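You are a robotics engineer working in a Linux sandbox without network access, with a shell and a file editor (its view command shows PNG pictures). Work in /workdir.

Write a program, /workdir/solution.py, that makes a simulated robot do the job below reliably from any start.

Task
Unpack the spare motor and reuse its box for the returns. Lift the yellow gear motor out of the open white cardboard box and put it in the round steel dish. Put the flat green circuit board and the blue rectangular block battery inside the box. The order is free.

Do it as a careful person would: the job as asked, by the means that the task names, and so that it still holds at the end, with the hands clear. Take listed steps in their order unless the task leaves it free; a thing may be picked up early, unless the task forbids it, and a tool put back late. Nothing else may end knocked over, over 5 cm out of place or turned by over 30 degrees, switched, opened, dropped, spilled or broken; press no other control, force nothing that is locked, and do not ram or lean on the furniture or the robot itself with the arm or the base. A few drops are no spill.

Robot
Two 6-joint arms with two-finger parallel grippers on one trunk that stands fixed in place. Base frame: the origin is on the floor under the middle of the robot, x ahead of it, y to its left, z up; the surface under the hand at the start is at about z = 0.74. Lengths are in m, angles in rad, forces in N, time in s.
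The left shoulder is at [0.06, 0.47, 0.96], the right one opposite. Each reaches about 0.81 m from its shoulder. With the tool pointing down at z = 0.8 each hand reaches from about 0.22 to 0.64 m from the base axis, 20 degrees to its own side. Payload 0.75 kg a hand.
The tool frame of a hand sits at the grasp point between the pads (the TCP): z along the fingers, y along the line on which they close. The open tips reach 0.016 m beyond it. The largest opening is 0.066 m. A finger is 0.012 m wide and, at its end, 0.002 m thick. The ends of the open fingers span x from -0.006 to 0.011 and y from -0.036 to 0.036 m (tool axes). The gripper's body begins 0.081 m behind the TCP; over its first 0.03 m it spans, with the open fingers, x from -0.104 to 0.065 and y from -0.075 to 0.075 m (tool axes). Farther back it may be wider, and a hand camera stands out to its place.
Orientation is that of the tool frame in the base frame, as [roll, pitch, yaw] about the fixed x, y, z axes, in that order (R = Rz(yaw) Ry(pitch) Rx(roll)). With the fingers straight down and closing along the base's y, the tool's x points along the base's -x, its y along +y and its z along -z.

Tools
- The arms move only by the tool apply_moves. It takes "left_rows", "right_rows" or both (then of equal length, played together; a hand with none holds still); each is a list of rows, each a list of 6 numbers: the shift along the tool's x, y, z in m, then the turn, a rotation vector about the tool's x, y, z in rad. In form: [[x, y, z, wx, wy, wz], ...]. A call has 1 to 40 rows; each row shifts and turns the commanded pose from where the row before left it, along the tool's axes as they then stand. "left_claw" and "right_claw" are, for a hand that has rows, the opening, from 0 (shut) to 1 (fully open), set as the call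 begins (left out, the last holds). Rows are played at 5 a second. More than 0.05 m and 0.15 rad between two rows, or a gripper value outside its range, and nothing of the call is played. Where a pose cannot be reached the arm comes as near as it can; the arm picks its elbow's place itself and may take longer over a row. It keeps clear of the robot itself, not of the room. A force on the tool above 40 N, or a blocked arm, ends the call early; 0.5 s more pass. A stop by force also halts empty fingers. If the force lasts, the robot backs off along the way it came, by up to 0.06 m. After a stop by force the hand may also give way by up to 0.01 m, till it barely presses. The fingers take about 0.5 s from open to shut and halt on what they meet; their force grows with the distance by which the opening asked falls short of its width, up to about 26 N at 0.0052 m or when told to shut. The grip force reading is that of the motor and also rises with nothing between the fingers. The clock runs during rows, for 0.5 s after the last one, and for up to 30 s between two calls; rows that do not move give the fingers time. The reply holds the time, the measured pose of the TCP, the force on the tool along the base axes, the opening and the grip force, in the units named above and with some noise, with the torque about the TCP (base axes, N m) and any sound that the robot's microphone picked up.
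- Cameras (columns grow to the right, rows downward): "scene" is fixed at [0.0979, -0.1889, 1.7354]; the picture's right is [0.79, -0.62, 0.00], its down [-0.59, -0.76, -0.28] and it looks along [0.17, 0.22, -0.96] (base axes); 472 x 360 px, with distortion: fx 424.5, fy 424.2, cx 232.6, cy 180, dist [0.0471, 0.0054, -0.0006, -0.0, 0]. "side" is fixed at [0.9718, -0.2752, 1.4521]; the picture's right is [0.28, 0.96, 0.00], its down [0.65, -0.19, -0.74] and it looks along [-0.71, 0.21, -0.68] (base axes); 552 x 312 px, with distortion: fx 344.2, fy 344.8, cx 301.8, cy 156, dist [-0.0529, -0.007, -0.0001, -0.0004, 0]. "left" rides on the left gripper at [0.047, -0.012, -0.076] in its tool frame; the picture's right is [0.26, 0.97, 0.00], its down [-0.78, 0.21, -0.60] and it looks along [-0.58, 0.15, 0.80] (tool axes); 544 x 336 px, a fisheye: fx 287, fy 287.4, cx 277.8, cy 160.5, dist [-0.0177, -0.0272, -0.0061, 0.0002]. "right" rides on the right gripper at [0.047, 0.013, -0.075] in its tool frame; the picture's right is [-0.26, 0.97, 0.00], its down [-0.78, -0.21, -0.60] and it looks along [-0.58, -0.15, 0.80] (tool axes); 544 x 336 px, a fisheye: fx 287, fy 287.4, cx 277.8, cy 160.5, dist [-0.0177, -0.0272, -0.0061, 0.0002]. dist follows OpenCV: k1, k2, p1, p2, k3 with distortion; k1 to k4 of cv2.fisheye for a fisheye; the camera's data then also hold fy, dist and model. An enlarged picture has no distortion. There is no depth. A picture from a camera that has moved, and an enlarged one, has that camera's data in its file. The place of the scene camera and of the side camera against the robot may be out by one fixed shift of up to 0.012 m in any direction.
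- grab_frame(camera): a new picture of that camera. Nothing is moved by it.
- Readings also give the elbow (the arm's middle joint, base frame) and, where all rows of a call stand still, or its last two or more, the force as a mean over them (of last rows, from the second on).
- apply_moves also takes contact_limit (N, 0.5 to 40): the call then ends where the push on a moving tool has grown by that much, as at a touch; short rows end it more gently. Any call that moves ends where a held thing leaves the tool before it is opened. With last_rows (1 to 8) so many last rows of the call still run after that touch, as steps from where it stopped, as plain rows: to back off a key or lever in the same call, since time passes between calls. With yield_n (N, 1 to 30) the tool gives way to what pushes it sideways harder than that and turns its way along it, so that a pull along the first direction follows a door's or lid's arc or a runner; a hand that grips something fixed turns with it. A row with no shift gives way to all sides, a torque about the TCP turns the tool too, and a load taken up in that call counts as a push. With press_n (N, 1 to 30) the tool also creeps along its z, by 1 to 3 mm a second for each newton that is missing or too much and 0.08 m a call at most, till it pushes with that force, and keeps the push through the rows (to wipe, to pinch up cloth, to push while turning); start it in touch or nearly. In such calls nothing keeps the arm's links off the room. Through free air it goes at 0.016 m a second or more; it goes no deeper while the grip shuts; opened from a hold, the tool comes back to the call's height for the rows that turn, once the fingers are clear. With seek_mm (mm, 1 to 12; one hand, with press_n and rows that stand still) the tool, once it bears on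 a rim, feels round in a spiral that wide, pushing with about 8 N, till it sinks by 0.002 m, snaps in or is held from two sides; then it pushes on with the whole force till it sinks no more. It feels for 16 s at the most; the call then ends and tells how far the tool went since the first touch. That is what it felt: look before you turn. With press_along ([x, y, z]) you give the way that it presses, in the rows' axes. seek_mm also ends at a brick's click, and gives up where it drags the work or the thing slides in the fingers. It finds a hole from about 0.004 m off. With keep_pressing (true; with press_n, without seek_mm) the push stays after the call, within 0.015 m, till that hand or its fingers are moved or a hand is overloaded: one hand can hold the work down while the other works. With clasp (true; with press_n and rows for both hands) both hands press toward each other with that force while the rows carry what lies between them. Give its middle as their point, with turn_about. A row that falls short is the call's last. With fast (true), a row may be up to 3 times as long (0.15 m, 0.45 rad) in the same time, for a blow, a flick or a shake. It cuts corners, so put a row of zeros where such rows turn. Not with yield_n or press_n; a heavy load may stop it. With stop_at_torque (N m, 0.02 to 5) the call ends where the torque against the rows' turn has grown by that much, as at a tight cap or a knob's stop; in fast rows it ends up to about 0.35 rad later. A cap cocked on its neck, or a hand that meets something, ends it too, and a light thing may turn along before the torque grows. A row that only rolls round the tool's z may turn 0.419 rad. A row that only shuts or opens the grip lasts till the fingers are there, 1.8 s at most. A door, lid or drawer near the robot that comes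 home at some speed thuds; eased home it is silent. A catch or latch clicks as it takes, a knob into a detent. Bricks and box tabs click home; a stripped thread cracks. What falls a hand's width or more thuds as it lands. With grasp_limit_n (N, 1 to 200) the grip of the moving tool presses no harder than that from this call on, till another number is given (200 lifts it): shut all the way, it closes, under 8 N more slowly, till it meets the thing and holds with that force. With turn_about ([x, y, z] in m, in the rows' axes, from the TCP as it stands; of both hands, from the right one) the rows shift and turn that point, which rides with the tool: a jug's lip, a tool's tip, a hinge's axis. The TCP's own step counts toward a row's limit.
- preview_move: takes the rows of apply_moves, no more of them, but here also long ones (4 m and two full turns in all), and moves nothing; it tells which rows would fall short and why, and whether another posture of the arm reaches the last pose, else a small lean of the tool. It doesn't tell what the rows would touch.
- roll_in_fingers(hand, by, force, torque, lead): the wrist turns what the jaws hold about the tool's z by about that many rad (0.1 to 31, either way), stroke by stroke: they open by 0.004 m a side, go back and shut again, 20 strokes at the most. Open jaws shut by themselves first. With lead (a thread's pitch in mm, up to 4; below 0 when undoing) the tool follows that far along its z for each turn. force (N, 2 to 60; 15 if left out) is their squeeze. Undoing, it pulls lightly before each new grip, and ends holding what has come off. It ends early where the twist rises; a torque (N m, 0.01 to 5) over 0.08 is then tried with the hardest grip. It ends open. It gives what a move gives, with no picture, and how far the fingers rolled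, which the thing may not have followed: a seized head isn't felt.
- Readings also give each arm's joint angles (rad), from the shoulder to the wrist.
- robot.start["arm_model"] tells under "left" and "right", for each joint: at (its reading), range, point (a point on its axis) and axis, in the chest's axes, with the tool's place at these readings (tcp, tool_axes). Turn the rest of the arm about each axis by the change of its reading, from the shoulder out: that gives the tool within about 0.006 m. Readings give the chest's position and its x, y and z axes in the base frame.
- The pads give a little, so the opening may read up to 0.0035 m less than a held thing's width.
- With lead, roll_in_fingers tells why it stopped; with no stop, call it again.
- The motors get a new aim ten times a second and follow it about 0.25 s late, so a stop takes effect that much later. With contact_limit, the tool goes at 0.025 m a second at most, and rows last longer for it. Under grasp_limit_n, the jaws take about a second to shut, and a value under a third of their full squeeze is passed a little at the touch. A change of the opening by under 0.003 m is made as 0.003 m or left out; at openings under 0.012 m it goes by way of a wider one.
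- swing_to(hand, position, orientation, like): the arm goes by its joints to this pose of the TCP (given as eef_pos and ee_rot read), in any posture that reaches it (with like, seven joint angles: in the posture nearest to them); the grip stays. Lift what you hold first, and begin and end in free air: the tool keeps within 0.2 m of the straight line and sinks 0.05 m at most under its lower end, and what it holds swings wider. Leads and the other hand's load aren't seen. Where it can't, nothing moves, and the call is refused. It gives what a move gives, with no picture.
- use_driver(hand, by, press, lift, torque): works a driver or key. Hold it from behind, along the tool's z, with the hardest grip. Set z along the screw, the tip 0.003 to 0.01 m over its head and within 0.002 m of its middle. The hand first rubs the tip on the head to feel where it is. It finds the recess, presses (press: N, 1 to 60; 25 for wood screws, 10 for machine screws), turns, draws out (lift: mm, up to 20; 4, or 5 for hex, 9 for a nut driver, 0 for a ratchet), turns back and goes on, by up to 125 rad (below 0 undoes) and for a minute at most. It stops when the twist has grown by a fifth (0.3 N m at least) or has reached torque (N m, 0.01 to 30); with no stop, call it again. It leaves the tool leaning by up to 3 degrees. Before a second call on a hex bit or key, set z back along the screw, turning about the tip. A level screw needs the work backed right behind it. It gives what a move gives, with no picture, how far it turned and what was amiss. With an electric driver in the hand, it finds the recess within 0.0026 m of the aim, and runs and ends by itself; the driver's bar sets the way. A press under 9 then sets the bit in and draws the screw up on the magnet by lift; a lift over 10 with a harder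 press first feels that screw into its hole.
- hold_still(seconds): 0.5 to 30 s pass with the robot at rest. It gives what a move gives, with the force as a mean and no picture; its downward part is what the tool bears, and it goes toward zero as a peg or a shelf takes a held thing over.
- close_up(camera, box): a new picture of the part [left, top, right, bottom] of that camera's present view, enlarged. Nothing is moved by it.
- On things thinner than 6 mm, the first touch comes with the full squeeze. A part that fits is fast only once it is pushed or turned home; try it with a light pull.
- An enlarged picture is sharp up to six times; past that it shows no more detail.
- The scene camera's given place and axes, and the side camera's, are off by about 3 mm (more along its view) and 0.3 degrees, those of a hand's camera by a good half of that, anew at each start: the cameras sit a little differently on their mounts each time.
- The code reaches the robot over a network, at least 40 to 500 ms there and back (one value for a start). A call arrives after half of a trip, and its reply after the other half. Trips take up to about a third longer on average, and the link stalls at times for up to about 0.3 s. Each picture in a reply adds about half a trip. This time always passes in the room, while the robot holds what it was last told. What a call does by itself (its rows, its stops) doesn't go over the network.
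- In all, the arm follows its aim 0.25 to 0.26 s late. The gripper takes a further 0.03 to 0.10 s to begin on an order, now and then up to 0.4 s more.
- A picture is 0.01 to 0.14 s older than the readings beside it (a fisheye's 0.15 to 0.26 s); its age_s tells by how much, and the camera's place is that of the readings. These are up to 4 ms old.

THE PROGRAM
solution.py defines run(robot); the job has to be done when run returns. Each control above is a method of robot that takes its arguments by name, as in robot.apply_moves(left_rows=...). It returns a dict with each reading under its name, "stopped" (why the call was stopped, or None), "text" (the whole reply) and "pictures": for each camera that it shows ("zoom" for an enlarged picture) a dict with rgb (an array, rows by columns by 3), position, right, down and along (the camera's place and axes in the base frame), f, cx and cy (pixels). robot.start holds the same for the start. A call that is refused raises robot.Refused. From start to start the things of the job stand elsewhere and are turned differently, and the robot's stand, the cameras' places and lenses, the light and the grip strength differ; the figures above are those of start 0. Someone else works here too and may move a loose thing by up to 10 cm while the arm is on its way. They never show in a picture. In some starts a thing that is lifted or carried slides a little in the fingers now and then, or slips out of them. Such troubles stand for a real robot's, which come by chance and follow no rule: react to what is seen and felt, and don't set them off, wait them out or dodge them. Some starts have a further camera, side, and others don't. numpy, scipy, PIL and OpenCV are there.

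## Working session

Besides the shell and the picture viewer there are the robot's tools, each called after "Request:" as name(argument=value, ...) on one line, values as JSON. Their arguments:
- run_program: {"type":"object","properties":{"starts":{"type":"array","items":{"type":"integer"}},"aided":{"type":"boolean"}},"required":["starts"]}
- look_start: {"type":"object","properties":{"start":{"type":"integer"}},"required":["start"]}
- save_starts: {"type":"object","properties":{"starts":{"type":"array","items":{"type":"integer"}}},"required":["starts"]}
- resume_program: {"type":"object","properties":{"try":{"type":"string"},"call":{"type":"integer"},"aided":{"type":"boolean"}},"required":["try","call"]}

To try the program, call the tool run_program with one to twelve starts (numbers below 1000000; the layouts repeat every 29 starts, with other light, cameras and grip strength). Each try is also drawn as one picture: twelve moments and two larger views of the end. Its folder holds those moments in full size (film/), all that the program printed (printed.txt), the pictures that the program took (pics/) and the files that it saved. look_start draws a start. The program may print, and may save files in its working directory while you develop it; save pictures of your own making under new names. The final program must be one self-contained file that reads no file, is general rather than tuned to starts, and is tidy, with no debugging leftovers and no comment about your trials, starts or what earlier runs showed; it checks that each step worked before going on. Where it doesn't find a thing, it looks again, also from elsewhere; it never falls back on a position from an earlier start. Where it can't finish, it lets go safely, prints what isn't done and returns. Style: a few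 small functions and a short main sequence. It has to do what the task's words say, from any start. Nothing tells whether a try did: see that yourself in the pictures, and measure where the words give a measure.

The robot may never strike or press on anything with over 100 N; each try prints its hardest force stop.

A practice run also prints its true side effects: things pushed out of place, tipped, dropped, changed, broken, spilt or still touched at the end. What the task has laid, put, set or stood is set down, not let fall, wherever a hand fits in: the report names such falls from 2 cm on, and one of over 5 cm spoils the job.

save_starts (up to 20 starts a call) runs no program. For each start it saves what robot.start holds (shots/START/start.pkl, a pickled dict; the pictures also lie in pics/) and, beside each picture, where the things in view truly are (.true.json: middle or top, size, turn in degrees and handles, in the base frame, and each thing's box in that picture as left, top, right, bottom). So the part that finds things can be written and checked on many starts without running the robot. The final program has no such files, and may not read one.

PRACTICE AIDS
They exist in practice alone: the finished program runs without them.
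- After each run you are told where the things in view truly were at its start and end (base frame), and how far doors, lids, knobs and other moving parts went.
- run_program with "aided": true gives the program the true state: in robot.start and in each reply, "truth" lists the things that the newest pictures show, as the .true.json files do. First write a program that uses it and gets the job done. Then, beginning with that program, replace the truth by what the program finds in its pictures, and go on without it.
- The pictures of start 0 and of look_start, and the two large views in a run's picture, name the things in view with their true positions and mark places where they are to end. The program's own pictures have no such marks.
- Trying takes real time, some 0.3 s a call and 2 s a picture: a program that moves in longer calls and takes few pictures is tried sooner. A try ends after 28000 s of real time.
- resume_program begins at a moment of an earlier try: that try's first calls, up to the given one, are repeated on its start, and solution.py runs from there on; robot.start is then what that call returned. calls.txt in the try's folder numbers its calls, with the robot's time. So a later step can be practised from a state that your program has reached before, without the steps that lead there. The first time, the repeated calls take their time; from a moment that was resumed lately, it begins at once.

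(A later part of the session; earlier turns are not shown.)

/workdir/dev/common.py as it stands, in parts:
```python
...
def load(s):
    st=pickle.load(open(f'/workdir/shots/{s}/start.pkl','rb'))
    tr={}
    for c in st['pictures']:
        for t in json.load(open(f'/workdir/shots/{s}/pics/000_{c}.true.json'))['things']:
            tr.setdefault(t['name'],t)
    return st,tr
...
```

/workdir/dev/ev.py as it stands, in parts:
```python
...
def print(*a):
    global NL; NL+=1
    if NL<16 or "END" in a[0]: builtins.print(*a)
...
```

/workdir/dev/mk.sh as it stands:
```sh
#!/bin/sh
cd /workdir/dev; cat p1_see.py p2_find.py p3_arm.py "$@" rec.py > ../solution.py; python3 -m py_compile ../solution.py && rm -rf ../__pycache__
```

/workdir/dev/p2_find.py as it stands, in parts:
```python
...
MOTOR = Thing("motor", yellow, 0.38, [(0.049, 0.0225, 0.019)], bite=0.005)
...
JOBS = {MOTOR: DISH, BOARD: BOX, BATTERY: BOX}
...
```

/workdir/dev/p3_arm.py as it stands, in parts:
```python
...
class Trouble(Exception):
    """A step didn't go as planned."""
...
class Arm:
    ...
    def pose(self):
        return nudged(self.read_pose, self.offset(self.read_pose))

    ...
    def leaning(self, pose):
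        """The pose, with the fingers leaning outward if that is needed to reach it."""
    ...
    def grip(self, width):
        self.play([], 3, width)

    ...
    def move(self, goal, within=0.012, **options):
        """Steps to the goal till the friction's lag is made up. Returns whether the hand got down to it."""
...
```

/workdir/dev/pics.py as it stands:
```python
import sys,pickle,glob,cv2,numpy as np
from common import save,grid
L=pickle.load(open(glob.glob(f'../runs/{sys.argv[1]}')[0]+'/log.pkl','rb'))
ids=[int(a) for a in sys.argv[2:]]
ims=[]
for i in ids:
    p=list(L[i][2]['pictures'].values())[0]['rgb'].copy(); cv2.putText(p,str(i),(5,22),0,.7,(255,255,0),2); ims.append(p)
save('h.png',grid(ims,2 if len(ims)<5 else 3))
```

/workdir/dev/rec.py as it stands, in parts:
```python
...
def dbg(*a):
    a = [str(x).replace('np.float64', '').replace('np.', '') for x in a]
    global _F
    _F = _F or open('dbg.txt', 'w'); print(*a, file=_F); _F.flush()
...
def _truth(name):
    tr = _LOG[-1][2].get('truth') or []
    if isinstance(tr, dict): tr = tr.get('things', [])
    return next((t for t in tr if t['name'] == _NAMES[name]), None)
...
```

```bash
cd /workdir/dev && python3 ev.py 023 | grep -v -E 'END|moved batt' | cut -c1-170 | awk '/^023/{print; next} /hold|SLIP/{print; next} /by [0-9][0-9]mm/{print}' | grep -v -E 'moved board calls .* to \[.*0\.7[5-7][0-9]*\]' ; python3 - <<'E'
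import pickle,numpy as np
L=pickle.load(open('../runs/023_start74/log.pkl','rb'))
for i in list(range(134,141))+list(range(163,172)):
    n,k,o=L[i]
    if 't' not in o: continue
    b=[t for t in o.get('truth',[]) if 'blinker' in t['name']]
    print(i,o['right_eef_pos'],o['right_ft_force'],o['right_grip_width'],o['right_finger_force'],k.get('right_claw'),b and (b[0]['centre'],b[0]['yaw'],b[0]['tilt']))
E
```

```text
023_start59 177
  hold motor@38 w21.6 f23 rel[-7.  2.  6.]: end 61 27s 
  hold board@101 w49.1 f23 rel[ 0. -3. 15.]: 108:[ 0.  1. 16.] t27 end 124 28s 
  hold batt@148 w16.4 f23 rel[-4.  4.  4.]: 155:[-7. -1.  3.] t6 end 169 24s 
023_start61 179
  hold motor@43 w21.4 f24 rel[-6.  1.  8.]: 49:[-5. -1.  6.] t1 59:[-6.  2.  8.] t0 end 64 28s 
  hold board@103 w49.0 f23 rel[-2.  5. 18.]: 110:[-4. -2. 19.] t24 end 126 30s 
  hold batt@150 w16.5 f24 rel[ 0. -0.  5.]: 159:[-1. -2.  7.] t1 end 171 28s 
023_start66 174
  hold motor@41 w21.4 f29 rel[ 8. -5. 12.]: 50:[ 9. -3. 10.] t1 61:[ 9. -6. 10.] t0 end 63 27s 
  hold board@101 w49.0 f29 rel[-3. -4. 18.]: 108:[-11.   2.  16.] t27 122:[-10.  -1.  15.] t26 end 123 28s 
  hold batt@146 w16.3 f29 rel[2. 2. 6.]: 152:[-2.  5.  3.] t3 end 166 25s 
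023_start70 254
  hold motor@45 w21.5 f23 rel[-7. -1.  4.]: end 62 28s 
  moved motor calls 69 71 by 66mm 3deg to [0.342, -0.003, 0.752] 0 hand 151>64mm
  moved box calls 89 91 by 11mm 3deg to [0.421, -0.092, 0.788] 0 hand 165>109mm
  hold motor@100 w21.5 f23 rel[15. -3.  9.]: end 123 36s 
  hold board@164 w48.8 f23 rel[16.  4. 15.]: 171:[17.  1. 14.] t11 173:[20.  2. 13.] t12 187:[16. -1. 14.] t10 end 200 55s 
  hold batt@224 w17.0 f23 rel[ 4. -6. -9.]: 228:[ 1. -5. -9.] t1 231:[ 5. -4. -1.] t16 235:[ 5. -5. -3.] t16 end 246 36s 
023_start71 225
  hold motor@37 w21.1 f33 rel[11. -1.  8.]: 43:[ 8. -3.  9.] t3 end 54 24s 
  moved motor calls 61 63 by 83mm -8deg to [0.326, 0.095, 0.752] 0 hand 153>57mm
  moved motor calls 63 65 by 10mm -1deg to [0.333, 0.102, 0.752] 0 hand 100>100mm
  hold motor@80 w21.5 f33 rel[5. 1. 7.]: 82:[ 5.  1. 24.] t16 end 83 3s SLIP
  hold motor@108 w21.1 f33 rel[ 1. -5.  6.]: 115:[17.  0. 11.] t12 118:[15. -3. 12.] t11 128:[16.  0. 11.] t6 end 130 31s 
  hold board@149 w48.8 f33 rel[ 6.  5. 11.]: 156:[ 2.  1. 13.] t12 158:[ 3.  1. 18.] t9 end 173 31s 
  hold batt@196 w16.5 f33 rel[2. 1. 6.]: 202:[-0.  1. 11.] t2 end 217 27s 
023_start72 252
  hold motor@42 w21.2 f33 rel[-3. -8.  3.]: 48:[-12.  -8.   3.] t2 50:[-12.  -3.   5.] t3 end 63 26s 
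  hold board@142 w49.3 f33 rel[-18.  -0.  27.]: 149:[-16.   1.  29.] t2 150:[-8. -4. 29.] t6 156:[-6. -7. 30.] t6 158:[-8. -8. 27.] t5 end 159 23s 
  hold board@179 w49.0 f33 rel[-12.  -6.  11.]: 186:[  4. -12.  12.] t17 end 201 28s 
  hold batt@224 w16.4 f33 rel[7. 0. 6.]: 228:[10. -1.  8.] t0 230:[ 4.  4. 12.] t15 end 244 25s 
023_start73 165
  hold motor@42 w21.4 f25 rel[10.  1.  8.]: 55:[14.  2.  8.] t0 62:[13.  0.  7.] t0 end 63 32s 
  moved board calls 70 72 by 55mm -8deg to [0.537, 0.044, 0.746] 0 hand 218>74mm
  hold board@90 w48.9 f25 rel[ 3. -1. 13.]: 97:[ 1.  3. 12.] t17 end 113 36s 
  hold batt@137 w16.8 f25 rel[ 7. -1.  4.]: 142:[ 4. -1.  6.] t2 143:[ 1. -1.  6.] t4 end 157 32s 
023_start74 246
  hold motor@43 w21.2 f33 rel[-5. -2. 13.]: 49:[-4.  3. 13.] t5 end 64 27s 
  hold board@101 w48.8 f33 rel[ 8.  5. 10.]: 108:[11.  6. 11.] t2 end 119 24s 
  hold board@168 w49.0 f33 rel[ 5.  1. 12.]: 175:[-0.  4. 12.] t4 end 192 30s 
  hold batt@217 w16.4 f32 rel[-3. -2.  6.]: 223:[ 0.  4. 11.] t1 end 237 26s 
023_start81 169
  hold motor@42 w27.3 f26 rel[-2. -3.  4.]: 46:[-1. -3.  7.] t2 50:[-2. -2.  9.] t8 end 64 31s 
  moved board calls 72 74 by 57mm -4deg to [0.575, -0.268, 0.746] 0 hand 179>53mm
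  hold board@92 w48.8 f26 rel[6. 0. 9.]: 99:[13.  1. 14.] t2 112:[10.  2. 13.] t4 end 115 32s 
  hold batt@139 w16.5 f26 rel[-2.  2.  4.]: 146:[8. 2. 4.] t0 157:[4. 1. 3.] t1 end 161 32s 
023_start84 699
  hold motor@93 w27.2 f23 rel[  7. -17.   4.]: 100:[11. 11.  3.] t2 105:[11.  8.  1.] t2 end 115 28s 
023_start85 156
  hold motor@41 w21.3 f33 rel[18. -2. 11.]: end 63 32s 
  hold board@80 w49.0 f33 rel[ 2. -3. 15.]: 87:[ 1.  1. 18.] t29 end 102 32s 
  hold batt@126 w16.4 f33 rel[3. 1. 2.]: end 148 33s 
023_start86 204
  hold motor@42 w21.4 f33 rel[-7. -4. 11.]: 48:[-6. -0. 10.] t1 end 63 29s 
  hold board@120 w48.7 f34 rel[ 1. -3. 13.]: 127:[ 1. -7. 12.] t22 end 142 32s 
  hold batt@164 w16.3 f33 rel[-2. -5.  9.]: 170:[-0. -8.  6.] t5 172:[-1. -6.  8.] t6 end 185 30s 
134 [0.2926, -0.1555, 0.7699] [2.1, 4.5, 6.1] 0.0661 0.0 None ([0.293, -0.154, 0.746], 113.0, 0)
135 [0.2928, -0.1578, 0.7589] [1.7, 2.0, 6.4] 0.0661 0.1 None ([0.293, -0.154, 0.746], 113.0, 0)
136 [0.2932, -0.1581, 0.7577] [-3.3, -0.8, 13.2] 0.0653 0.0 None ([0.293, -0.154, 0.746], 113.0, 0)
137 [0.2934, -0.1578, 0.7578] [-2.4, -3.2, 0.1] 0.0578 0.1 0.0 ([0.292, -0.155, 0.746], 113.0, 0)
138 [0.2948, -0.1557, 0.7625] [2.0, 5.0, -9.1] 0.0578 0.0 None ([0.292, -0.155, 0.746], 113.0, 0)
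139 [0.294, -0.158, 0.783] [1.8, 1.5, -8.4] 0.0578 0.1 None ([0.292, -0.155, 0.746], 113.0, 0)
140 [0.292, -0.1587, 0.8129] [-0.9, -2.7, -10.4] 0.0578 0.1 None ([0.292, -0.155, 0.746], 113.0, 0)
163 [0.2999, -0.1634, 0.7936] [-4.5, -7.2, 4.4] 0.0659 0.1 None ([0.292, -0.155, 0.746], 113.0, 0)
164 [0.2964, -0.1643, 0.7826] [-10.1, -10.9, 4.4] 0.0659 0.0 None ([0.292, -0.155, 0.746], 113.0, 0)
165 [0.2965, -0.1637, 0.7714] [-6.0, -7.5, 5.4] 0.0659 0.0 None ([0.292, -0.155, 0.746], 113.0, 0)
166 [0.2945, -0.1626, 0.7596] [-7.3, -10.3, 5.6] 0.0659 0.1 None ([0.292, -0.155, 0.746], 113.0, 0)
167 [0.2954, -0.1609, 0.7579] [-12.5, -16.1, 15.0] 0.065 0.0 None ([0.292, -0.155, 0.746], 113.0, 0)
168 [0.2961, -0.1594, 0.7577] [-5.0, -9.1, 15.3] 0.049 32.8 0.0 ([0.294, -0.153, 0.746], 113.0, 0)
169 [0.2958, -0.158, 0.758] [2.5, 1.2, -8.1] 0.0488 32.4 None ([0.294, -0.152, 0.747], 113.0, 1)
170 [0.2963, -0.157, 0.7807] [3.3, 4.1, -9.2] 0.0488 32.9 None ([0.294, -0.15, 0.769], 113.0, 1)
171 [0.2955, -0.1648, 0.8141] [-1.5, -0.1, -9.5] 0.0488 32.2 None ([0.293, -0.158, 0.803], 113.0, 0)
```

```bash
cd /workdir/dev && cat > drop.py <<'E'


# ---- development: lets each thing go once on its way, to try the recovery
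_dropped, _deliver = set(), deliver
def deliver(bench, arm):
    thing = arm.load
    if thing not in _dropped:
        _dropped.add(thing)
        part = (0.5, 0.0, 0.25)[int(bench.robot.start['left_eef_pos'][0] * 1e4 + len(_dropped)) % 3] if thing is not MOTOR else 0.55
        goal = arm.pose.copy(); goal[:2, 3] += part * (JOBS[thing].pose[:2, 3] - goal[:2, 3])
        arm.move(arm.leaning(goal)); arm.load = None
        arm.grip(arm.width + 0.006); arm.grip(0)
        dbg('DROPPED', thing.name, _truth(thing.name))
        raise Trouble('test drop')
    return _deliver(bench, arm)
E
./mk.sh p4_plan.py p5_act.py drop.py
```

```text
(no output)
```

Request:
run_program(starts=[84,60,64,78,80,82], aided=true)

```text
start 84: the program ran to its end; ended at 924 s after 524 calls; force stops 0; side effects: none; picture: runs/024_start84/film.png
truly, at the start (base frame, m): gear motor middle [0.339, -0.055, 0.766], turned 70.0 degrees; parts dish top [0.285, 0.129, 0.754], turned 131.0 degrees; blinker kit board middle [0.52, -0.035, 0.746], turned -90.0 degrees; spares box middle [0.336, -0.057, 0.788], turned 70.0 degrees; block battery middle [0.226, -0.278, 0.764], turned -116.0 degrees; red probe middle [0.428, -0.215, 0.745], turned -90.0 degrees; black probe middle [0.47, -0.215, 0.745], turned -90.0 degrees; green rechargeable cell middle [0.446, -0.1, 0.748], turned -90.0 degrees; foam pad middle [0.336, -0.057, 0.748], turned 70.0 degrees; orange rechargeable cell middle [0.461, -0.1, 0.748], turned -90.0 degrees; blue rechargeable cell middle [0.476, -0.1, 0.748], turned -90.0 degrees; black test lead plug middle [0.51, -0.38, 0.779], turned -90.0 degrees; cell tray middle [0.47, -0.1, 0.744], turned -90.0 degrees; steel parts dish middle [0.285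, 0.129, 0.761], turned 131.0 degrees; black test lead middle [0.502, -0.328, 0.746]; purple rechargeable cell middle [0.491, -0.1, 0.748], turned -90.0 degrees
truly, at the end (base frame, m): gear motor middle [0.296, 0.127, 0.766], turned 39.0 degrees; parts dish top [0.285, 0.129, 0.754], turned 131.0 degrees; blinker kit board middle [0.415, -0.074, 0.764], turned -122.0 degrees; spares box middle [0.336, -0.059, 0.788], turned 71.0 degrees; block battery middle [0.339, -0.057, 0.778], turned -19.0 degrees; spares box lid middle [0.28, -0.5, 0.744], turned -90.0 degrees; nail brush middle [0.45, 0.52, 0.757], turned -80.0 degrees; supply lead plug middle [0.463, 0.369, 0.768], turned -90.0 degrees; red test lead middle [0.44, -0.394, 0.746]; red test lead plug middle [0.51, -0.41, 0.779], turned -90.0 degrees; LED lamp board middle [0.455, 0.35, 0.749], turned -90.0 degrees; black test lead plug middle [0.51, -0.38, 0.779], turned -90.0 degrees; cross screwdriver middle [0.525, 0.5, 0.755], turned -86.0 degrees; black test lead middle [0.502, -0.328, 0.746]; meter dial middle [0.56, -0.395, 0.778], turned to 0.0 degrees (shut 0.0, open 270.0); supply lead middle [0.532, 0.339, 0.76]
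truly, parts that move: meter dial turns from 0 (shut) to 270 (open) degrees: 0 at the start, 0 to 0 on the way, 0 at the end; voltage dial turns from 0 (shut) to 270 (open) degrees: 0 at the start, 0 to 0 on the way, 0 at the end; supply power key slides from 0 (shut) to 2 (open) mm: -0 at the start, -0 to -0 on the way, -0 at the end; heat dial turns from 0 (shut) to 270 (open) degrees: 0 at the start, 0 to 0 on the way, 0 at the end; motor axle turns from 0 (shut) to 360 (open) degrees: -0 at the start, -0 to -0 on the way, -0 at the end; fan power key slides from 0 (shut) to 2 (open) mm: -0 at the start, -0 to -0 on the way, -0 at the end
Looking again: test drop.
Looking again: test drop.
Looking again: the circuit board can't be found.
Looking again: the circuit board can't be found.
Looking again: the circuit board can't be found.
Looking again: the circuit board can't be found.
Looking again: the circuit board can't be found.
Looking again: the circuit board can't be found.
Looking again: the circuit board can't be found.
Looking again: the circuit board can't be found.
Looking again: the circuit board can't be found.
Looking again: the circuit board can't be found.
Looking again: the circuit board can't be found.
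Looking again: test drop.
Not done: the circuit board isn't in the box.

start 60: the program ran to its end; ended at 434 s after 298 calls; force stops 0; side effects: none; picture: runs/024_start60/film.png
truly, at the start (base frame, m): gear motor middle [0.358, -0.091, 0.766], turned 38.0 degrees; parts dish top [0.302, 0.16, 0.754], turned 164.0 degrees; blinker kit board middle [0.506, 0.026, 0.746], turned -163.0 degrees; spares box middle [0.355, -0.091, 0.788], turned 38.0 degrees; block battery middle [0.335, -0.269, 0.764], turned 24.0 degrees; steel parts dish middle [0.302, 0.16, 0.761], turned 164.0 degrees; soldering iron middle [0.506, 0.186, 0.78], turned -90.0 degrees; foam pad middle [0.355, -0.091, 0.748], turned 38.0 degrees; iron stand middle [0.505, 0.172, 0.763], turned -90.0 degrees; green rechargeable cell middle [0.496, -0.05, 0.748], turned -90.0 degrees; orange rechargeable cell middle [0.511, -0.05, 0.748], turned -90.0 degrees; blue rechargeable cell middle [0.526, -0.05, 0.748], turned -90.0 degrees; cell tray middle [0.52, -0.05, 0.744], turned -90.0 degrees; purple rechargeable cell middle [0.541, -0.05, 0.748], turned -90.0 degrees; tin of brass wool middle [0.59, 0.165, 0.755], turned -90.0 degrees; reel of solder middle [0.607, 0.1, 0.755], turned 150.0 degrees
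truly, at the end (base frame, m): gear motor middle [0.297, 0.166, 0.766], turned -145.0 degrees; parts dish top [0.302, 0.16, 0.754], turned 164.0 degrees; blinker kit board middle [0.356, -0.093, 0.753], turned 128.0 degrees; spares box middle [0.354, -0.093, 0.788], turned 38.0 degrees; block battery middle [0.328, -0.109, 0.761], turned 128.0 degrees; spares box lid middle [0.33, -0.45, 0.744], turned -90.0 degrees; microfibre cloth middle [0.339, 0.708, 0.761], its own corners [[0.384, 0.811, 0.743], [0.42, 0.695, 0.743], [0.289, 0.578, 0.743], [0.339, 0.767, 0.804]], 28% lying open; supply lead plug middle [0.513, 0.419, 0.768], turned -90.0 degrees; nail brush middle [0.5, 0.57, 0.757], turned -80.0 degrees; LED lamp board middle [0.505, 0.4, 0.749], turned -90.0 degrees; red test lead middle [0.49, -0.344, 0.746]; red test lead plug middle [0.56, -0.36, 0.779], turned -90.0 degrees
truly, parts that move: voltage dial turns from 0 (shut) to 270 (open) degrees: 0 at the start, 0 to 0 on the way, 0 at the end; meter dial turns from 0 (shut) to 270 (open) degrees: 0 at the start, 0 to 0 on the way, 0 at the end; motor axle turns from 0 (shut) to 360 (open) degrees: -0 at the start, -0 to -0 on the way, -0 at the end
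Looking again: test drop.
Looking again: test drop.
Looking again: test drop.
Looking again: the battery lies otherwise than it did.
Looking again: the battery lies otherwise than it did.

start 64: the program ran to its end; ended at 776 s after 450 calls; force stops 0; side effects: cell tray was pushed out of place; picture: runs/024_start64/film.png
truly, at the start (base frame, m): gear motor middle [0.322, 0.033, 0.766], turned 44.0 degrees; parts dish top [0.311, 0.296, 0.754], turned -173.0 degrees; blinker kit board middle [0.612, 0.154, 0.746], turned 154.0 degrees; spares box middle [0.319, 0.033, 0.788], turned 44.0 degrees; block battery middle [0.357, -0.151, 0.764], turned 153.0 degrees; motor axle middle [0.345, 0.027, 0.763], turned to -0.0 degrees (shut 0.0, open 360.0); steel parts dish middle [0.311, 0.296, 0.761], turned -173.0 degrees; foam pad middle [0.319, 0.033, 0.748], turned 44.0 degrees; soldering iron middle [0.506, 0.336, 0.78], turned -90.0 degrees; green rechargeable cell middle [0.496, 0.1, 0.748], turned -90.0 degrees; orange rechargeable cell middle [0.511, 0.1, 0.748], turned -90.0 degrees; blue rechargeable cell middle [0.526, 0.1, 0.748], turned -90.0 degrees; iron stand middle [0.505, 0.322, 0.763], turned -90.0 degrees; cell tray middle [0.52, 0.1, 0.744], turned -90.0 degrees; purple rechargeable cell middle [0.541, 0.1, 0.748], turned -90.0 degrees; red probe middle [0.478, -0.015, 0.745], turned -90.0 degrees
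truly, at the end (base frame, m): gear motor middle [0.319, 0.296, 0.766], turned 56.0 degrees; parts dish top [0.311, 0.296, 0.754], turned -173.0 degrees; blinker kit board middle [0.47, 0.156, 0.751], turned 3.0 degrees; spares box middle [0.319, 0.033, 0.788], turned 44.0 degrees; block battery middle [0.32, 0.034, 0.778], turned 133.0 degrees; motor axle middle [0.342, 0.295, 0.763], turned to -0.0 degrees (shut 0.0, open 360.0); steel parts dish middle [0.311, 0.296, 0.761], turned -173.0 degrees; spares box lid middle [0.33, -0.3, 0.744], turned -90.0 degrees; soldering iron middle [0.506, 0.336, 0.78], turned -90.0 degrees; supply lead plug middle [0.513, 0.569, 0.768], turned -90.0 degrees; LED lamp board middle [0.505, 0.55, 0.749], turned -90.0 degrees; iron stand middle [0.505, 0.322, 0.763], turned -90.0 degrees
truly, parts that move: motor axle turns from 0 (shut) to 360 (open) degrees: -0 at the start, -0 to -0 on the way, -0 at the end; meter dial turns from 0 (shut) to 270 (open) degrees: 0 at the start, 0 to 0 on the way, 0 at the end; switch plunger slides from 0 (shut) to 2 (open) mm: -0 at the start, -0 to -0 on the way, -0 at the end; fan rotor turns from 0 (shut) to 360 (open) degrees: 0 at the start, 0 to 0 on the way, 0 at the end; fan power key slides from 0 (shut) to 2 (open) mm: -0 at the start, -0 to -0 on the way, -0 at the end
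Looking again: test drop.
Looking again: test drop.
Looking again: something is in the hand's way.
Looking again: something is in the hand's way.
Looking again: something is in the hand's way.
Looking again: something is in the hand's way.
Looking again: something is in the hand's way.
Looking again: test drop.
Not done: the circuit board isn't in the box.

start 78: the program ran to its end; ended at 354 s after 257 calls; force stops 0; side effects: none; picture: runs/024_start78/film.png
truly, at the start (base frame, m): gear motor middle [0.343, -0.172, 0.766], turned -78.0 degrees; parts dish top [0.268, 0.07, 0.754], turned 175.0 degrees; blinker kit board middle [0.574, -0.058, 0.746], turned 28.0 degrees; spares box middle [0.345, -0.169, 0.788], turned -78.0 degrees; block battery middle [0.288, -0.282, 0.764], turned 130.0 degrees; steel parts dish middle [0.268, 0.07, 0.761], turned 175.0 degrees; soldering iron middle [0.456, 0.136, 0.78], turned -90.0 degrees; iron stand middle [0.455, 0.122, 0.763], turned -90.0 degrees; green rechargeable cell middle [0.446, -0.1, 0.748], turned -90.0 degrees; foam pad middle [0.345, -0.169, 0.748], turned -78.0 degrees; orange rechargeable cell middle [0.461, -0.1, 0.748], turned -90.0 degrees; blue rechargeable cell middle [0.476, -0.1, 0.748], turned -90.0 degrees; cell tray middle [0.47, -0.1, 0.744], turned -90.0 degrees; purple rechargeable cell middle [0.491, -0.1, 0.748], turned -90.0 degrees; tin of brass wool middle [0.54, 0.115, 0.755], turned -90.0 degrees; reel of solder middle [0.557, 0.05, 0.755], turned 150.0 degrees
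truly, at the end (base frame, m): gear motor middle [0.26, 0.069, 0.766], turned -81.0 degrees; parts dish top [0.268, 0.07, 0.754], turned 176.0 degrees; blinker kit board middle [0.343, -0.175, 0.755], turned 18.0 degrees; spares box middle [0.345, -0.169, 0.788], turned -78.0 degrees; block battery middle [0.348, -0.173, 0.77], turned -79.0 degrees; spares box lid middle [0.28, -0.5, 0.744], turned -90.0 degrees; microfibre cloth middle [0.289, 0.658, 0.761], its own corners [[0.334, 0.761, 0.743], [0.37, 0.645, 0.743], [0.239, 0.528, 0.743], [0.289, 0.717, 0.804]], 28% lying open; nail brush middle [0.45, 0.52, 0.757], turned -80.0 degrees; supply lead plug middle [0.463, 0.369, 0.768], turned -90.0 degrees; red test lead middle [0.44, -0.394, 0.746]; red test lead plug middle [0.51, -0.41, 0.779], turned -90.0 degrees; LED lamp board middle [0.455, 0.35, 0.749], turned -90.0 degrees; black test lead plug middle [0.51, -0.38, 0.779], turned -90.0 degrees; cross screwdriver middle [0.525, 0.5, 0.755], turned -86.0 degrees; meter dial middle [0.56, -0.395, 0.778], turned to 0.0 degrees (shut 0.0, open 270.0); black test lead middle [0.502, -0.328, 0.746]
truly, parts that move: meter dial turns from 0 (shut) to 270 (open) degrees: 0 at the start, 0 to 0 on the way, 0 at the end; motor axle turns from 0 (shut) to 360 (open) degrees: -0 at the start, -0 to -0 on the way, -0 at the end; voltage dial turns from 0 (shut) to 270 (open) degrees: 0 at the start, 0 to 0 on the way, 0 at the end; heat dial turns from 0 (shut) to 270 (open) degrees: 0 at the start, 0 to 0 on the way, 0 at the end; fan power key slides from 0 (shut) to 2 (open) mm: -0 at the start, -0 to -0 on the way, -0 at the end; switch plunger slides from 0 (shut) to 2 (open) mm: -0 at the start, -0 to -0 on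 the way, -0 at the end
Looking again: test drop.
Looking again: test drop.
Looking again: test drop.

start 80: the program ran to its end; ended at 1731 s after 758 calls; force stops 1, the hardest at 40 N; side effects: spares box was pushed out of place; spares box was dropped, not set down; picture: runs/024_start80/film.png
truly, at the start (base frame, m): gear motor middle [0.294, 0.183, 0.766], turned -29.0 degrees; parts dish top [0.281, 0.455, 0.754], turned 102.0 degrees; blinker kit board middle [0.586, 0.193, 0.746], turned 92.0 degrees; spares box middle [0.293, 0.186, 0.788], turned -29.0 degrees; block battery middle [0.329, -0.162, 0.764], turned 135.0 degrees; red probe middle [0.428, 0.035, 0.745], turned -90.0 degrees; foam pad middle [0.293, 0.186, 0.748], turned -29.0 degrees; black probe middle [0.47, 0.035, 0.745], turned -90.0 degrees; green rechargeable cell middle [0.446, 0.15, 0.748], turned -90.0 degrees; orange rechargeable cell middle [0.461, 0.15, 0.748], turned -90.0 degrees; red test lead middle [0.44, -0.144, 0.746]; blue rechargeable cell middle [0.476, 0.15, 0.748], turned -90.0 degrees; black test lead plug middle [0.51, -0.13, 0.779], turned -90.0 degrees; cell tray middle [0.47, 0.15, 0.744], turned -90.0 degrees; black test lead middle [0.502, -0.078, 0.746]; purple rechargeable cell middle [0.491, 0.15, 0.748], turned -90.0 degrees
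truly, at the end (base frame, m): gear motor middle [0.31, 0.455, 0.781], turned -71.0 degrees; parts dish top [0.281, 0.455, 0.754], turned 102.0 degrees; blinker kit board middle [0.586, 0.193, 0.746], turned 92.0 degrees; spares box middle [0.281, 0.458, 0.816], turned -3.0 degrees; block battery middle [0.329, -0.162, 0.764], turned 135.0 degrees; steel parts dish middle [0.281, 0.455, 0.761], turned 102.0 degrees; soldering iron middle [0.456, 0.386, 0.78], turned -90.0 degrees; iron stand middle [0.455, 0.372, 0.763], turned -90.0 degrees; spares box lid middle [0.28, -0.25, 0.744], turned -90.0 degrees; supply lead plug middle [0.463, 0.619, 0.768], turned -90.0 degrees; LED lamp board middle [0.455, 0.6, 0.749], turned -90.0 degrees; push switch bin middle [0.52, -0.427, 0.765], turned -90.0 degrees; iron cord middle [0.533, 0.475, 0.751]; front corner bin middle [0.54, -0.561, 0.765], turned -90.0 degrees; supply lead middle [0.532, 0.589, 0.76]; display bin middle [0.56, -0.481, 0.765], turned -90.0 degrees
truly, parts that move: motor axle turns from 0 (shut) to 360 (open) degrees: -0 at the start, -0 to -0 on the way, -0 at the end; front case latch turns from 0 (shut) to 178 (open) degrees: 178 at the start, 178 to 178 on the way, 178 at the end; meter dial turns from 0 (shut) to 270 (open) degrees: 0 at the start, 0 to 0 on the way, 0 at the end; switch plunger slides from 0 (shut) to 2 (open) mm: -0 at the start, -0 to -0 on the way, -0 at the end; voltage dial turns from 0 (shut) to 270 (open) degrees: 0 at the start, 0 to 0 on the way, 0 at the end
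Looking again: the motor slipped out of the fingers.
Looking again: stopped in row 2 (left hand): the force on the tool passed its limit at 40 N (the readings are from after the stop); the commanded pose is now the measured one.
Looking again: the box can't be found.
Looking again: the box can't be found.
Looking again: the box can't be found.
Looking again: the box can't be found.
Looking again: the box can't be found.
Looking again: the box can't be found.
Looking again: the box can't be found.
Looking again: the box can't be found.
Looking again: the box can't be found.
Looking again: the box can't be found.
Looking again: the box can't be found.
Looking again: the box can't be found.
Looking again: the box can't be found.
Looking again: the box can't be found.
Looking again: the box can't be found.
Looking again: the box can't be found.
Looking again: the box can't be found.
Looking again: the box can't be found.
Looking again: the box can't be found.
Looking again: the box can't be found.
Looking again: the box can't be found.
Looking again: the box can't be found.
Looking again: the box can't be found.
Looking again: the box can't be found.
Looking again: the box can't be found.
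Looking again: the box can't be found.
Looking again: the box can't be found.
Looking again: the box can't be found.
Looking again: the box can't be found.
Looking again: the box can't be found.
Looking again: the box can't be found.
Not done: the circuit board isn't in the box.
Not done: the battery isn't in the box.

start 82: the program ran to its end; ended at 368 s after 276 calls; force stops 0; side effects: none; picture: runs/024_start82/film.png
truly, at the start (base frame, m): gear motor middle [0.274, -0.102, 0.766], turned -170.0 degrees; parts dish top [0.352, 0.117, 0.754], turned -23.0 degrees; blinker kit board middle [0.605, -0.173, 0.746], turned 175.0 degrees; spares box middle [0.277, -0.104, 0.788], turned -170.0 degrees; block battery middle [0.318, -0.372, 0.764], turned -49.0 degrees; motor axle middle [0.258, -0.085, 0.763], turned to -0.0 degrees (shut 0.0, open 360.0); foam pad middle [0.277, -0.104, 0.748], turned -170.0 degrees; steel parts dish middle [0.352, 0.117, 0.761], turned -23.0 degrees; soldering iron middle [0.506, 0.036, 0.78], turned -90.0 degrees; iron stand middle [0.505, 0.022, 0.763], turned -90.0 degrees; green rechargeable cell middle [0.496, -0.2, 0.748], turned -90.0 degrees; tin of brass wool middle [0.59, 0.015, 0.755], turned -90.0 degrees; orange rechargeable cell middle [0.511, -0.2, 0.748], turned -90.0 degrees; blue rechargeable cell middle [0.526, -0.2, 0.748], turned -90.0 degrees; cell tray middle [0.52, -0.2, 0.744], turned -90.0 degrees; iron cord middle [0.583, 0.125, 0.751]
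truly, at the end (base frame, m): gear motor middle [0.357, 0.119, 0.768], turned -143.0 degrees; parts dish top [0.352, 0.117, 0.754], turned -23.0 degrees; blinker kit board middle [0.279, -0.099, 0.753], turned -81.0 degrees; spares box middle [0.278, -0.103, 0.788], turned -170.0 degrees; block battery middle [0.249, -0.11, 0.761], turned -78.0 degrees; microfibre cloth middle [0.339, 0.558, 0.761], its own corners [[0.384, 0.661, 0.743], [0.42, 0.545, 0.743], [0.289, 0.428, 0.743], [0.339, 0.617, 0.804]], 28% lying open; spares box lid middle [0.33, -0.6, 0.744], turned -90.0 degrees; red test lead middle [0.49, -0.494, 0.746]; nail brush middle [0.5, 0.42, 0.757], turned -80.0 degrees; red probe middle [0.478, -0.315, 0.745], turned -90.0 degrees; black test lead plug middle [0.56, -0.48, 0.779], turned -90.0 degrees; red test lead plug middle [0.56, -0.51, 0.779], turned -90.0 degrees; black test lead middle [0.552, -0.428, 0.746]
truly, parts that move: motor axle turns from 0 (shut) to 360 (open) degrees: -0 at the start, -0 to -0 on the way, -0 at the end; voltage dial turns from 0 (shut) to 270 (open) degrees: 0 at the start, 0 to 0 on the way, 0 at the end; supply power key slides from 0 (shut) to 2 (open) mm: -0 at the start, -0 to -0 on the way, -0 at the end; fan power key slides from 0 (shut) to 2 (open) mm: -0 at the start, -0 to -0 on the way, -0 at the end; fan rotor turns from 0 (shut) to 360 (open) degrees: 0 at the start, 0 to 0 on the way, 0 at the end
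Looking again: test drop.
Looking again: the circuit board lies otherwise than it did.
Looking again: test drop.
Looking again: test drop.
```

```bash
cd /workdir/dev; sed -n 18,75p ../runs/024_start80/dbg.txt | cut -c1-175; python3 - <<'E'
import pickle,numpy as np
L=pickle.load(open('../runs/024_start80/log.pkl','rb'))
for i in list(range(28,62)):
    n,k,o=L[i]
    if 't' not in o: continue
    T={t['name']:t for t in o.get('truth',[])}
    f=lambda n:(T[n]['centre'],T[n]['yaw'],T[n]['tilt']) if n in T else None
    print(i,np.round(o['left_eef_pos'],3),o['left_grip_width'],o['left_finger_force'],k.get('left_claw') and round(k['left_claw']*66,1),f('gear motor'),f('spares box'))
E
```

```text
   look 14 left True [-0.3 -0.5 -0.6  0.  -0.  -0. ]
      15 left to [0.25 0.47 1.08] miss [ 1.8 -1.  -6.4 -0.7  1.   0.6] [4.9, -1.7, -7.0] 0.0661 0.375
      16 right to [ 0.3  -0.3   0.95] miss [-1.4 -1.9 -0.9 -0.2 -0.3 -0.1] [-9.6, -9.1, -2.5] 0.0661 0.35
   look 17 right True [-4.2  4.6 -0.1  0.1 -0.7  4.2]
      18 right to [ 0.33 -0.14  0.93] miss [-0.7 -1.3  2.6 -0.2 -0.2 -0.5] [-9.9, -11.7, -2.8] 0.0661 0.461
   look 19 right True [ 0.5  0.8  1.1  0.1  0.1 -0. ]
      20 right to [ 0.4  -0.17  0.93] miss [-2.3  3.3  0.9  0.1  0.1  0.9] [-14.3, -11.0, -2.2] 0.0661 0.485
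   look 21 right True [ 0.5 -1.  -1.1 -0.   0.  -0. ]
ways motor [((0.2), 'left', 0), ((0.4), 'left', 0), ((37.8), 'right', 0)]
      22 right to [ 0.25 -0.47  1.08] miss [-0.4  0.7 -7.1  0.5  1.1 -0.3] [3.8, 1.6, -6.4] 0.0661 0.374
      23 left to [0.285 0.192 0.903] miss [-1.6  5.5  5.5  0.7 -0.9  0.3] [-6.0, 9.7, 2.4] 0.0661 0.396
   look 24 left True [ 0.1  0.3  0.2  0.  -0.  -0. ]
   rim box 0.86 [-1.3  0.1  0.5]
      elsewhere 0.43
      err box [-8.1  4. ] 1 true [0.293, 0.186, 0.788] -29.0 0
   locate motor [((0.99), [0.28, 0.18], 'box')]
      err motor [-5.  11.4] -3 true [0.294, 0.183, 0.766] -29.0 0
  grasp 0.2 [-0.0025  0.      0.0212]
      25 left to [0.293 0.201 0.881] miss [ 1.8 -6.1  3.1 -0.3 -0.5 -0.5] [0.4, -3.1, 7.2] 0.0661 0.387
   look 26 left True [ 0.  -0.3  0.1 -0.1 -0.  -0. ]
   rim box 0.83 [ 0.5  0.5 -0.9]
      elsewhere 0.5
      err box [-7.6  4.5] 0 true [0.293, 0.186, 0.788] -29.0 0
   locate motor [((0.78), [0.281, 0.182], 'box')]
      err motor [-4.4 13.5] -2 true [0.294, 0.183, 0.766] -29.0 0
  grasp 0.2 [-0.0025  0.      0.0212]
      28 left to [0.286 0.191 0.878] miss [ 3.2  0.7  1.9 -0.2 -0.3  0. ] [1.2, 0.3, 5.3] 0.0429 0.389
      29 left to [0.286 0.191 0.867] miss [-0.6  1.1  0.5  0.3  0.2 -0. ] [2.9, -1.5, 6.7] 0.0429 0.386
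      30 left to [0.287 0.191 0.855] miss [-0.3 -0.  -0.9 -0.2  0.   0.4] [1.9, -1.8, 6.9] 0.0429 0.383
      31 left to [0.287 0.192 0.842] miss [-0.8 -0.7  2.  -0.1  0.1  0.1] [1.6, -2.8, 6.4] 0.0429 0.38
      32 left to [0.287 0.192 0.829] miss [-0.2 -0.4 -0.8 -0.   0.1 -0.1] [2.5, -3.7, 6.5] 0.0429 0.377
      33 left to [0.287 0.193 0.817] miss [ 0.5 -0.5 -0.2  0.1  0.1 -0. ] [0.4, -1.7, 6.5] 0.0429 0.375
      34 left to [0.288 0.193 0.804] miss [ 0.3 -0.6 -0.2  0.1  0.1 -0.3] [1.1, -3.1, 7.2] 0.0429 0.373
      35 left to [0.288 0.194 0.792] miss [-0.7  0.1 -0.3  0.1  0.  -0. ] [1.4, -2.3, 7.1] 0.0429 0.371
      36 left to [0.288 0.194 0.779] miss [-0.4  0.3 -1.2 -0.3 -0.2 -0.1] [1.9, -4.0, 6.2] 0.0429 0.37
      37 left to [0.288 0.194 0.775] miss [-2.1  1.7 -1.   0.2  0.1  0.1] [-5.4, 4.9, 5.0] 0.0429 0.37
  gripped motor 0.0215
      40 left to [0.287 0.196 0.799] miss [-0.3  0.9 -0.9 -0.  -0.1  0. ] [-1.8, 1.4, -11.2] 0.0215 0.37
      41 left to [0.286 0.195 0.837] miss [ 0.6  1.9 -0.5 -0.1  0.3  0.1] [0.1, 0.8, -10.1] 0.0168 0.377
  call 42 stopped in row 1 (left hand): the held thing left the tool; the commanded pose is now the measured one ['stopped in row 1 (left hand): the held thing left the tool; 
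TROUBLE 42 the motor slipped out of the fingers
      45 left to [0.287 0.196 0.868] miss [-1.6  1.7 -2.7  0.2 -0.   0.1] [0.9, 0.8, -10.0] 0.04 0.384
      46 left to [0.287 0.195 0.878] miss [ 0.3 -1.   0.4  0.1  0.   0.2] [-0.1, 1.2, -10.8] 0.04 0.387
      47 left to [0.25 0.47 1.08] miss [ 1.3  3.6 -3.1 -2.   0.1 -0.4] [4.1, -1.0, -6.3] 0.0661 0.374
   locate box [((0.95), [0.286, 0.19], None), ((0.44), [0.549, -0.155], None), ((0.2), [0.682, 0.395], None)]
      err box [-6.8  4.3] 0 true [0.293, 0.186, 0.788] -29.0 0
   locate dish [((0.62), [0.272, 0.46], None), ((0.19), [0.569, -0.172], None), ((0.17), [0.428, -0.405], None)]
      err dish [-8.6  5.1] -16 true [0.281, 0.455, 0.761] 102.0 0
   locate motor [((0.77), [0.304, 0.171], 'box'), ((0.15), [0.603, 0.189], None)]
      err motor [-13.3   9.4] -3 true [0.305, 0.169, 0.761] -119.0 153
ways motor [((4.6), 'left', 0), ((5.4), 'left', 0)]
      54 left to [0.282 0.197 0.906] miss [ 2.1  3.2  7.4  0.7 -0.9  0.4] [-7.5, 10.3, 0.3] 0.0661 0.379
   look 55 left True [-0.8  0.2 -0.2 -0.  -0.   0. ]
   rim box 0.84 [ 1.1  1.8 -0.7]
      elsewhere 0.43
      err box [-5.7  6. ] 0 true [0.293, 0.186, 0.788] -29.0 0
   locate motor [((0.54), [0.308, 0.172], 'box')]
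      err motor [-12.   10.8] 0 true [0.305, 0.169, 0.761] -119.0 153
28 [0.296 0.184 0.878] 0.0429 0.0 None ([0.294, 0.183, 0.766], -29.0, 0) ([0.293, 0.186, 0.788], -29.0, 0)
29 [0.292 0.184 0.866] 0.0429 0.0 None ([0.294, 0.183, 0.766], -29.0, 0) ([0.293, 0.186, 0.788], -29.0, 0)
30 [0.293 0.184 0.852] 0.0429 0.0 None ([0.294, 0.183, 0.766], -29.0, 0) ([0.293, 0.186, 0.788], -29.0, 0)
31 [0.292 0.183 0.842] 0.0429 0.0 None ([0.294, 0.183, 0.766], -29.0, 0) ([0.293, 0.186, 0.788], -29.0, 0)
32 [0.293 0.184 0.827] 0.0429 0.0 None ([0.294, 0.183, 0.766], -29.0, 0) ([0.293, 0.186, 0.788], -29.0, 0)
33 [0.294 0.184 0.815] 0.0429 0.1 None ([0.294, 0.183, 0.766], -29.0, 0) ([0.293, 0.186, 0.788], -29.0, 0)
34 [0.294 0.185 0.803] 0.0429 0.2 None ([0.294, 0.183, 0.766], -29.0, 0) ([0.293, 0.186, 0.788], -29.0, 0)
35 [0.293 0.186 0.79 ] 0.0429 0.1 None ([0.294, 0.183, 0.766], -29.0, 0) ([0.293, 0.186, 0.788], -29.0, 0)
36 [0.294 0.186 0.777] 0.0429 0.1 None ([0.294, 0.183, 0.766], -29.0, 0) ([0.293, 0.186, 0.788], -29.0, 0)
37 [0.292 0.188 0.773] 0.0429 0.0 None ([0.294, 0.183, 0.766], -29.0, 0) ([0.293, 0.186, 0.788], -29.0, 0)
38 [0.293 0.188 0.773] 0.0215 33.2 0.0 ([0.292, 0.184, 0.766], -29.0, 0) ([0.293, 0.186, 0.788], -29.0, 0)
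39 [0.293 0.188 0.772] 0.0215 33.3 None ([0.293, 0.184, 0.766], -29.0, 0) ([0.293, 0.186, 0.788], -29.0, 0)
40 [0.292 0.189 0.797] 0.0215 33.2 None ([0.292, 0.185, 0.79], -29.0, 0) ([0.293, 0.186, 0.788], -29.0, 0)
41 [0.293 0.189 0.835] 0.0168 5.5 None ([0.297, 0.19, 0.802], -10.0, 43) ([0.293, 0.186, 0.788], -29.0, 0)
42 [0.294 0.188 0.841] 0.0 24.6 None ([0.305, 0.169, 0.761], -119.0, 153) ([0.293, 0.186, 0.788], -29.0, 0)
43 [0.293 0.188 0.841] 0.04 0.1 40.0 ([0.305, 0.169, 0.761], -119.0, 153) ([0.293, 0.186, 0.788], -29.0, 0)
44 [0.295 0.187 0.847] 0.04 0.1 None ([0.305, 0.169, 0.761], -119.0, 153) ([0.293, 0.186, 0.788], -29.0, 0)
45 [0.292 0.19  0.864] 0.04 0.0 None ([0.305, 0.169, 0.761], -119.0, 153) ([0.293, 0.186, 0.788], -29.0, 0)
46 [0.294 0.187 0.877] 0.04 0.0 None ([0.305, 0.169, 0.761], -119.0, 153) ([0.293, 0.186, 0.788], -29.0, 0)
47 [0.259 0.469 1.076] 0.0661 0.1 66.0 ([0.305, 0.169, 0.761], -119.0, 153) ([0.293, 0.186, 0.788], -29.0, 0)
54 [0.291 0.193 0.912] 0.0661 0.0 66.0 ([0.305, 0.169, 0.761], -119.0, 153) ([0.293, 0.186, 0.788], -29.0, 0)
56 [0.294 0.186 0.883] 0.0661 0.1 66.0 ([0.305, 0.169, 0.761], -119.0, 153) ([0.293, 0.186, 0.788], -29.0, 0)
58 [0.294 0.186 0.882] 0.0429 0.0 42.5 ([0.305, 0.169, 0.761], -119.0, 153) ([0.293, 0.186, 0.788], -29.0, 0)
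59 [0.317 0.174 0.877] 0.0429 0.0 None ([0.305, 0.169, 0.761], -119.0, 153) ([0.293, 0.186, 0.788], -29.0, 0)
60 [0.318 0.172 0.868] 0.0429 0.1 None ([0.305, 0.169, 0.761], -119.0, 153) ([0.293, 0.186, 0.788], -29.0, 0)
61 [0.317 0.175 0.853] 0.0429 0.0 None ([0.305, 0.169, 0.761], -119.0, 153) ([0.293, 0.186, 0.788], -29.0, 0)
```

```bash
cd /workdir/dev && sed -n 76,125p ../runs/024_start80/dbg.txt | grep -v -E 'rim|elsewhere|err box|look' | cut -c1-135; python3 - <<'E'
import pickle,numpy as np
L=pickle.load(open('../runs/024_start80/log.pkl','rb'))
for i in list(range(64,92)):
    n,k,o=L[i]
    if 't' not in o: continue
    T={t['name']:t for t in o.get('truth',[])}
    f=lambda n:(T[n]['centre'],T[n]['yaw'],T[n]['tilt']) if n in T else None
    print(i,np.round(o['left_eef_pos'],3),o['left_grip_width'],o['left_finger_force'],k.get('left_claw') and round(k['left_claw']*66,1),f('gear motor'),f('spares box'))
E
python3 pics.py 024_start80 55 57
```

```text
  grasp 4.1 [0.002  0.0015 0.0219]
      56 left to [0.286 0.194 0.883] miss [ 0.5 -0.1  1.  -0.1 -0.5 -0.3] [-6.6, 6.8, 3.4] 0.0661 0.381
   locate motor [((0.48), [0.311, 0.174], 'box')]
      err motor [-9.5 11. ] 8 true [0.305, 0.169, 0.761] -119.0 153
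  grasp 4.0 [0.0033 0.0013 0.0222]
      59 left to [0.311 0.182 0.878] miss [-1.  -1.4  0.7 -0.  -0.3 -0.2] [-11.5, 10.7, -1.4] 0.0429 0.421
      60 left to [0.31  0.182 0.867] miss [ 1.5 -3.2  3.1 -0.4 -0.3  0.1] [1.2, -1.8, 7.2] 0.0429 0.417
      61 left to [0.308 0.182 0.854] miss [1.4 0.6 0.7 0.  0.2 0.1] [1.6, -3.4, 7.1] 0.0429 0.413
      62 left to [0.307 0.181 0.842] miss [1.5 1.3 0.7 0.1 0.1 0.3] [2.4, -2.1, 6.4] 0.0429 0.41
      63 left to [0.305 0.181 0.83 ] miss [ 0.3 -0.3 -0.9  0.1  0.1  0.1] [2.0, -0.7, 6.7] 0.0429 0.407
      64 left to [0.304 0.181 0.817] miss [-1.  -0.9  0.5 -0.  -0.1  0.1] [3.7, -1.4, 6.8] 0.0429 0.404
      65 left to [0.302 0.181 0.805] miss [ 1.3 -2.7  6.  -0.7 -0.6 -0.5] [4.2, -2.4, 18.1] 0.0415 0.402
      66 left to [0.301 0.18  0.793] miss [ 4.7 -4.5 15.8 -1.7 -1.3 -0.3] [-3.7, 5.8, 38.1] 0.0394 0.4
  call 67 stopped in row 2 (left hand): the force on the tool passed its limit at 40 N (the readings are from after the stop); the comm
TROUBLE 67 stopped in row 2 (left hand): the force on the tool passed its limit at 40 N (the readings are from after the stop); the com
  call 68 None ['stops so far: 1, the hardest at 40 N']
  call 69 None ['stops so far: 1, the hardest at 40 N']
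      69 left to [0.306 0.176 0.831] miss [-2.3  0.4 -2.5 -0.2  0.2 -0.4] [-1.2, 0.9, -11.1] 0.038 0.403
  call 70 None ['stops so far: 1, the hardest at 40 N']
      70 left to [0.308 0.177 0.856] miss [-0.6 -0.3 -0.2  0.2 -0.2  0.2] [-0.4, 0.1, -11.0] 0.038 0.409
  call 71 None ['stops so far: 1, the hardest at 40 N']
      71 left to [0.31  0.178 0.88 ] miss [ 0.3  0.4  2.3  0.1 -0.1  0.3] [-1.1, -1.5, -11.6] 0.038 0.416
  call 72 None ['stops so far: 1, the hardest at 40 N']
      72 left to [0.25 0.47 1.08] miss [ 0.5  1.7 -2.4 -2.4 -0.  -0.1] [3.4, -1.2, -9.7] 0.0383 0.374
   locate box [((0.41), [0.558, -0.145], None), ((0.2), [0.682, 0.393], None), ((0.11), [0.27, 0.456], None)]
   locate dish [((0.61), [0.272, 0.46], None), ((0.18), [0.428, -0.405], None), ((0.17), [0.107, 0.348], None)]
      err dish [-8.8  5. ] -41 true [0.281, 0.455, 0.761] 102.0 0
   locate motor []
   inside motor 0.0
  call 79 None ['stops so far: 1, the hardest at 40 N']
      79 left to [0.3  0.3  0.95] miss [ 0.9  5.   6.1  0.8 -0.8 -0.2] [-10.8, 8.4, -2.7] 0.0386 0.357
   locate box [((0.29), [0.368, 0.216], None), ((0.08), [0.512, 0.559], None)]
   locate motor [((0.24), [0.336, 0.367], None)]
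   inside motor 0.0
  call 81 None ['stops so far: 1, the hardest at 40 N']
      81 left to [0.33 0.14 0.93] miss [ 2.9  0.9  0.6  0.1 -0.3  0.8] [-10.9, 13.9, -3.6] 0.0389 0.467
   locate box [((0.25), [0.32, -0.077], None), ((0.19), [0.256, 0.132], None), ((0.01), [0.261, -0.352], None)]
   locate motor [((0.24), [0.324, 0.1], None)]
   inside motor 0.0
  call 83 None ['stops so far: 1, the hardest at 40 N']
      83 left to [0.4  0.17 0.93] miss [-1.9 -2.8 -0.4 -0.2 -0.2 -1.2] [-15.1, 11.4, -3.6] 0.0389 0.493
   locate box []
   locate motor [((0.28), [0.456, 0.156], None)]
64 [0.31  0.173 0.816] 0.0429 0.1 None ([0.305, 0.169, 0.761], -119.0, 153) ([0.293, 0.186, 0.788], -29.0, 0)
65 [0.31  0.171 0.809] 0.0415 0.0 None ([0.305, 0.169, 0.761], -119.0, 153) ([0.293, 0.186, 0.788], -29.0, 0)
66 [0.312 0.169 0.807] 0.0394 0.2 None ([0.305, 0.168, 0.76], -119.0, 153) ([0.294, 0.185, 0.788], -29.0, 0)
67 [0.312 0.168 0.804] 0.038 0.0 None ([0.305, 0.168, 0.761], -119.0, 153) ([0.294, 0.185, 0.789], -28.0, 0)
68 [0.314 0.167 0.81 ] 0.038 0.1 None ([0.307, 0.166, 0.766], -118.0, 154) ([0.295, 0.183, 0.794], -28.0, 1)
69 [0.31  0.169 0.827] 0.038 0.1 None ([0.303, 0.168, 0.783], -119.0, 153) ([0.292, 0.186, 0.811], -29.0, 0)
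70 [0.314 0.17  0.854] 0.038 0.1 None ([0.307, 0.169, 0.81], -118.0, 153) ([0.295, 0.186, 0.838], -28.0, 0)
71 [0.318 0.172 0.88 ] 0.038 0.1 None ([0.31, 0.171, 0.836], -118.0, 153) ([0.299, 0.188, 0.864], -28.0, 0)
72 [0.258 0.467 1.076] 0.0383 0.0 66.0 ([0.255, 0.463, 1.03], -95.0, 154) ([0.236, 0.473, 1.057], -6.0, 5)
79 [0.309 0.298 0.955] 0.0386 0.1 None ([0.308, 0.298, 0.909], -54.0, 153) ([0.287, 0.292, 0.936], 34.0, 7)
81 [0.34  0.133 0.929] 0.0389 0.1 None ([0.34, 0.138, 0.884], 152.0, 152) ([0.356, 0.152, 0.911], -120.0, 6)
83 [0.405 0.16  0.928] 0.0389 0.1 None ([0.403, 0.161, 0.882], -129.0, 152) ([0.392, 0.18, 0.909], -41.0, 6)
85 [0.244 0.452 0.916] 0.0391 0.1 None ([0.241, 0.449, 0.869], -96.0, 152) ([0.222, 0.459, 0.896], -8.0, 6)
87 [0.254 0.466 1.077] 0.0394 0.1 66.0 ([0.255, 0.462, 1.03], -92.0, 154) ([0.234, 0.472, 1.056], -6.0, 7)
88 [0.254 0.466 1.078] 0.0397 0.0 None ([0.255, 0.462, 1.03], -92.0, 154) ([0.235, 0.472, 1.057], -5.0, 7)
90 [0.255 0.466 1.079] 0.0397 0.1 None ([0.256, 0.463, 1.031], -92.0, 154) ([0.235, 0.472, 1.058], -5.0, 8)
```

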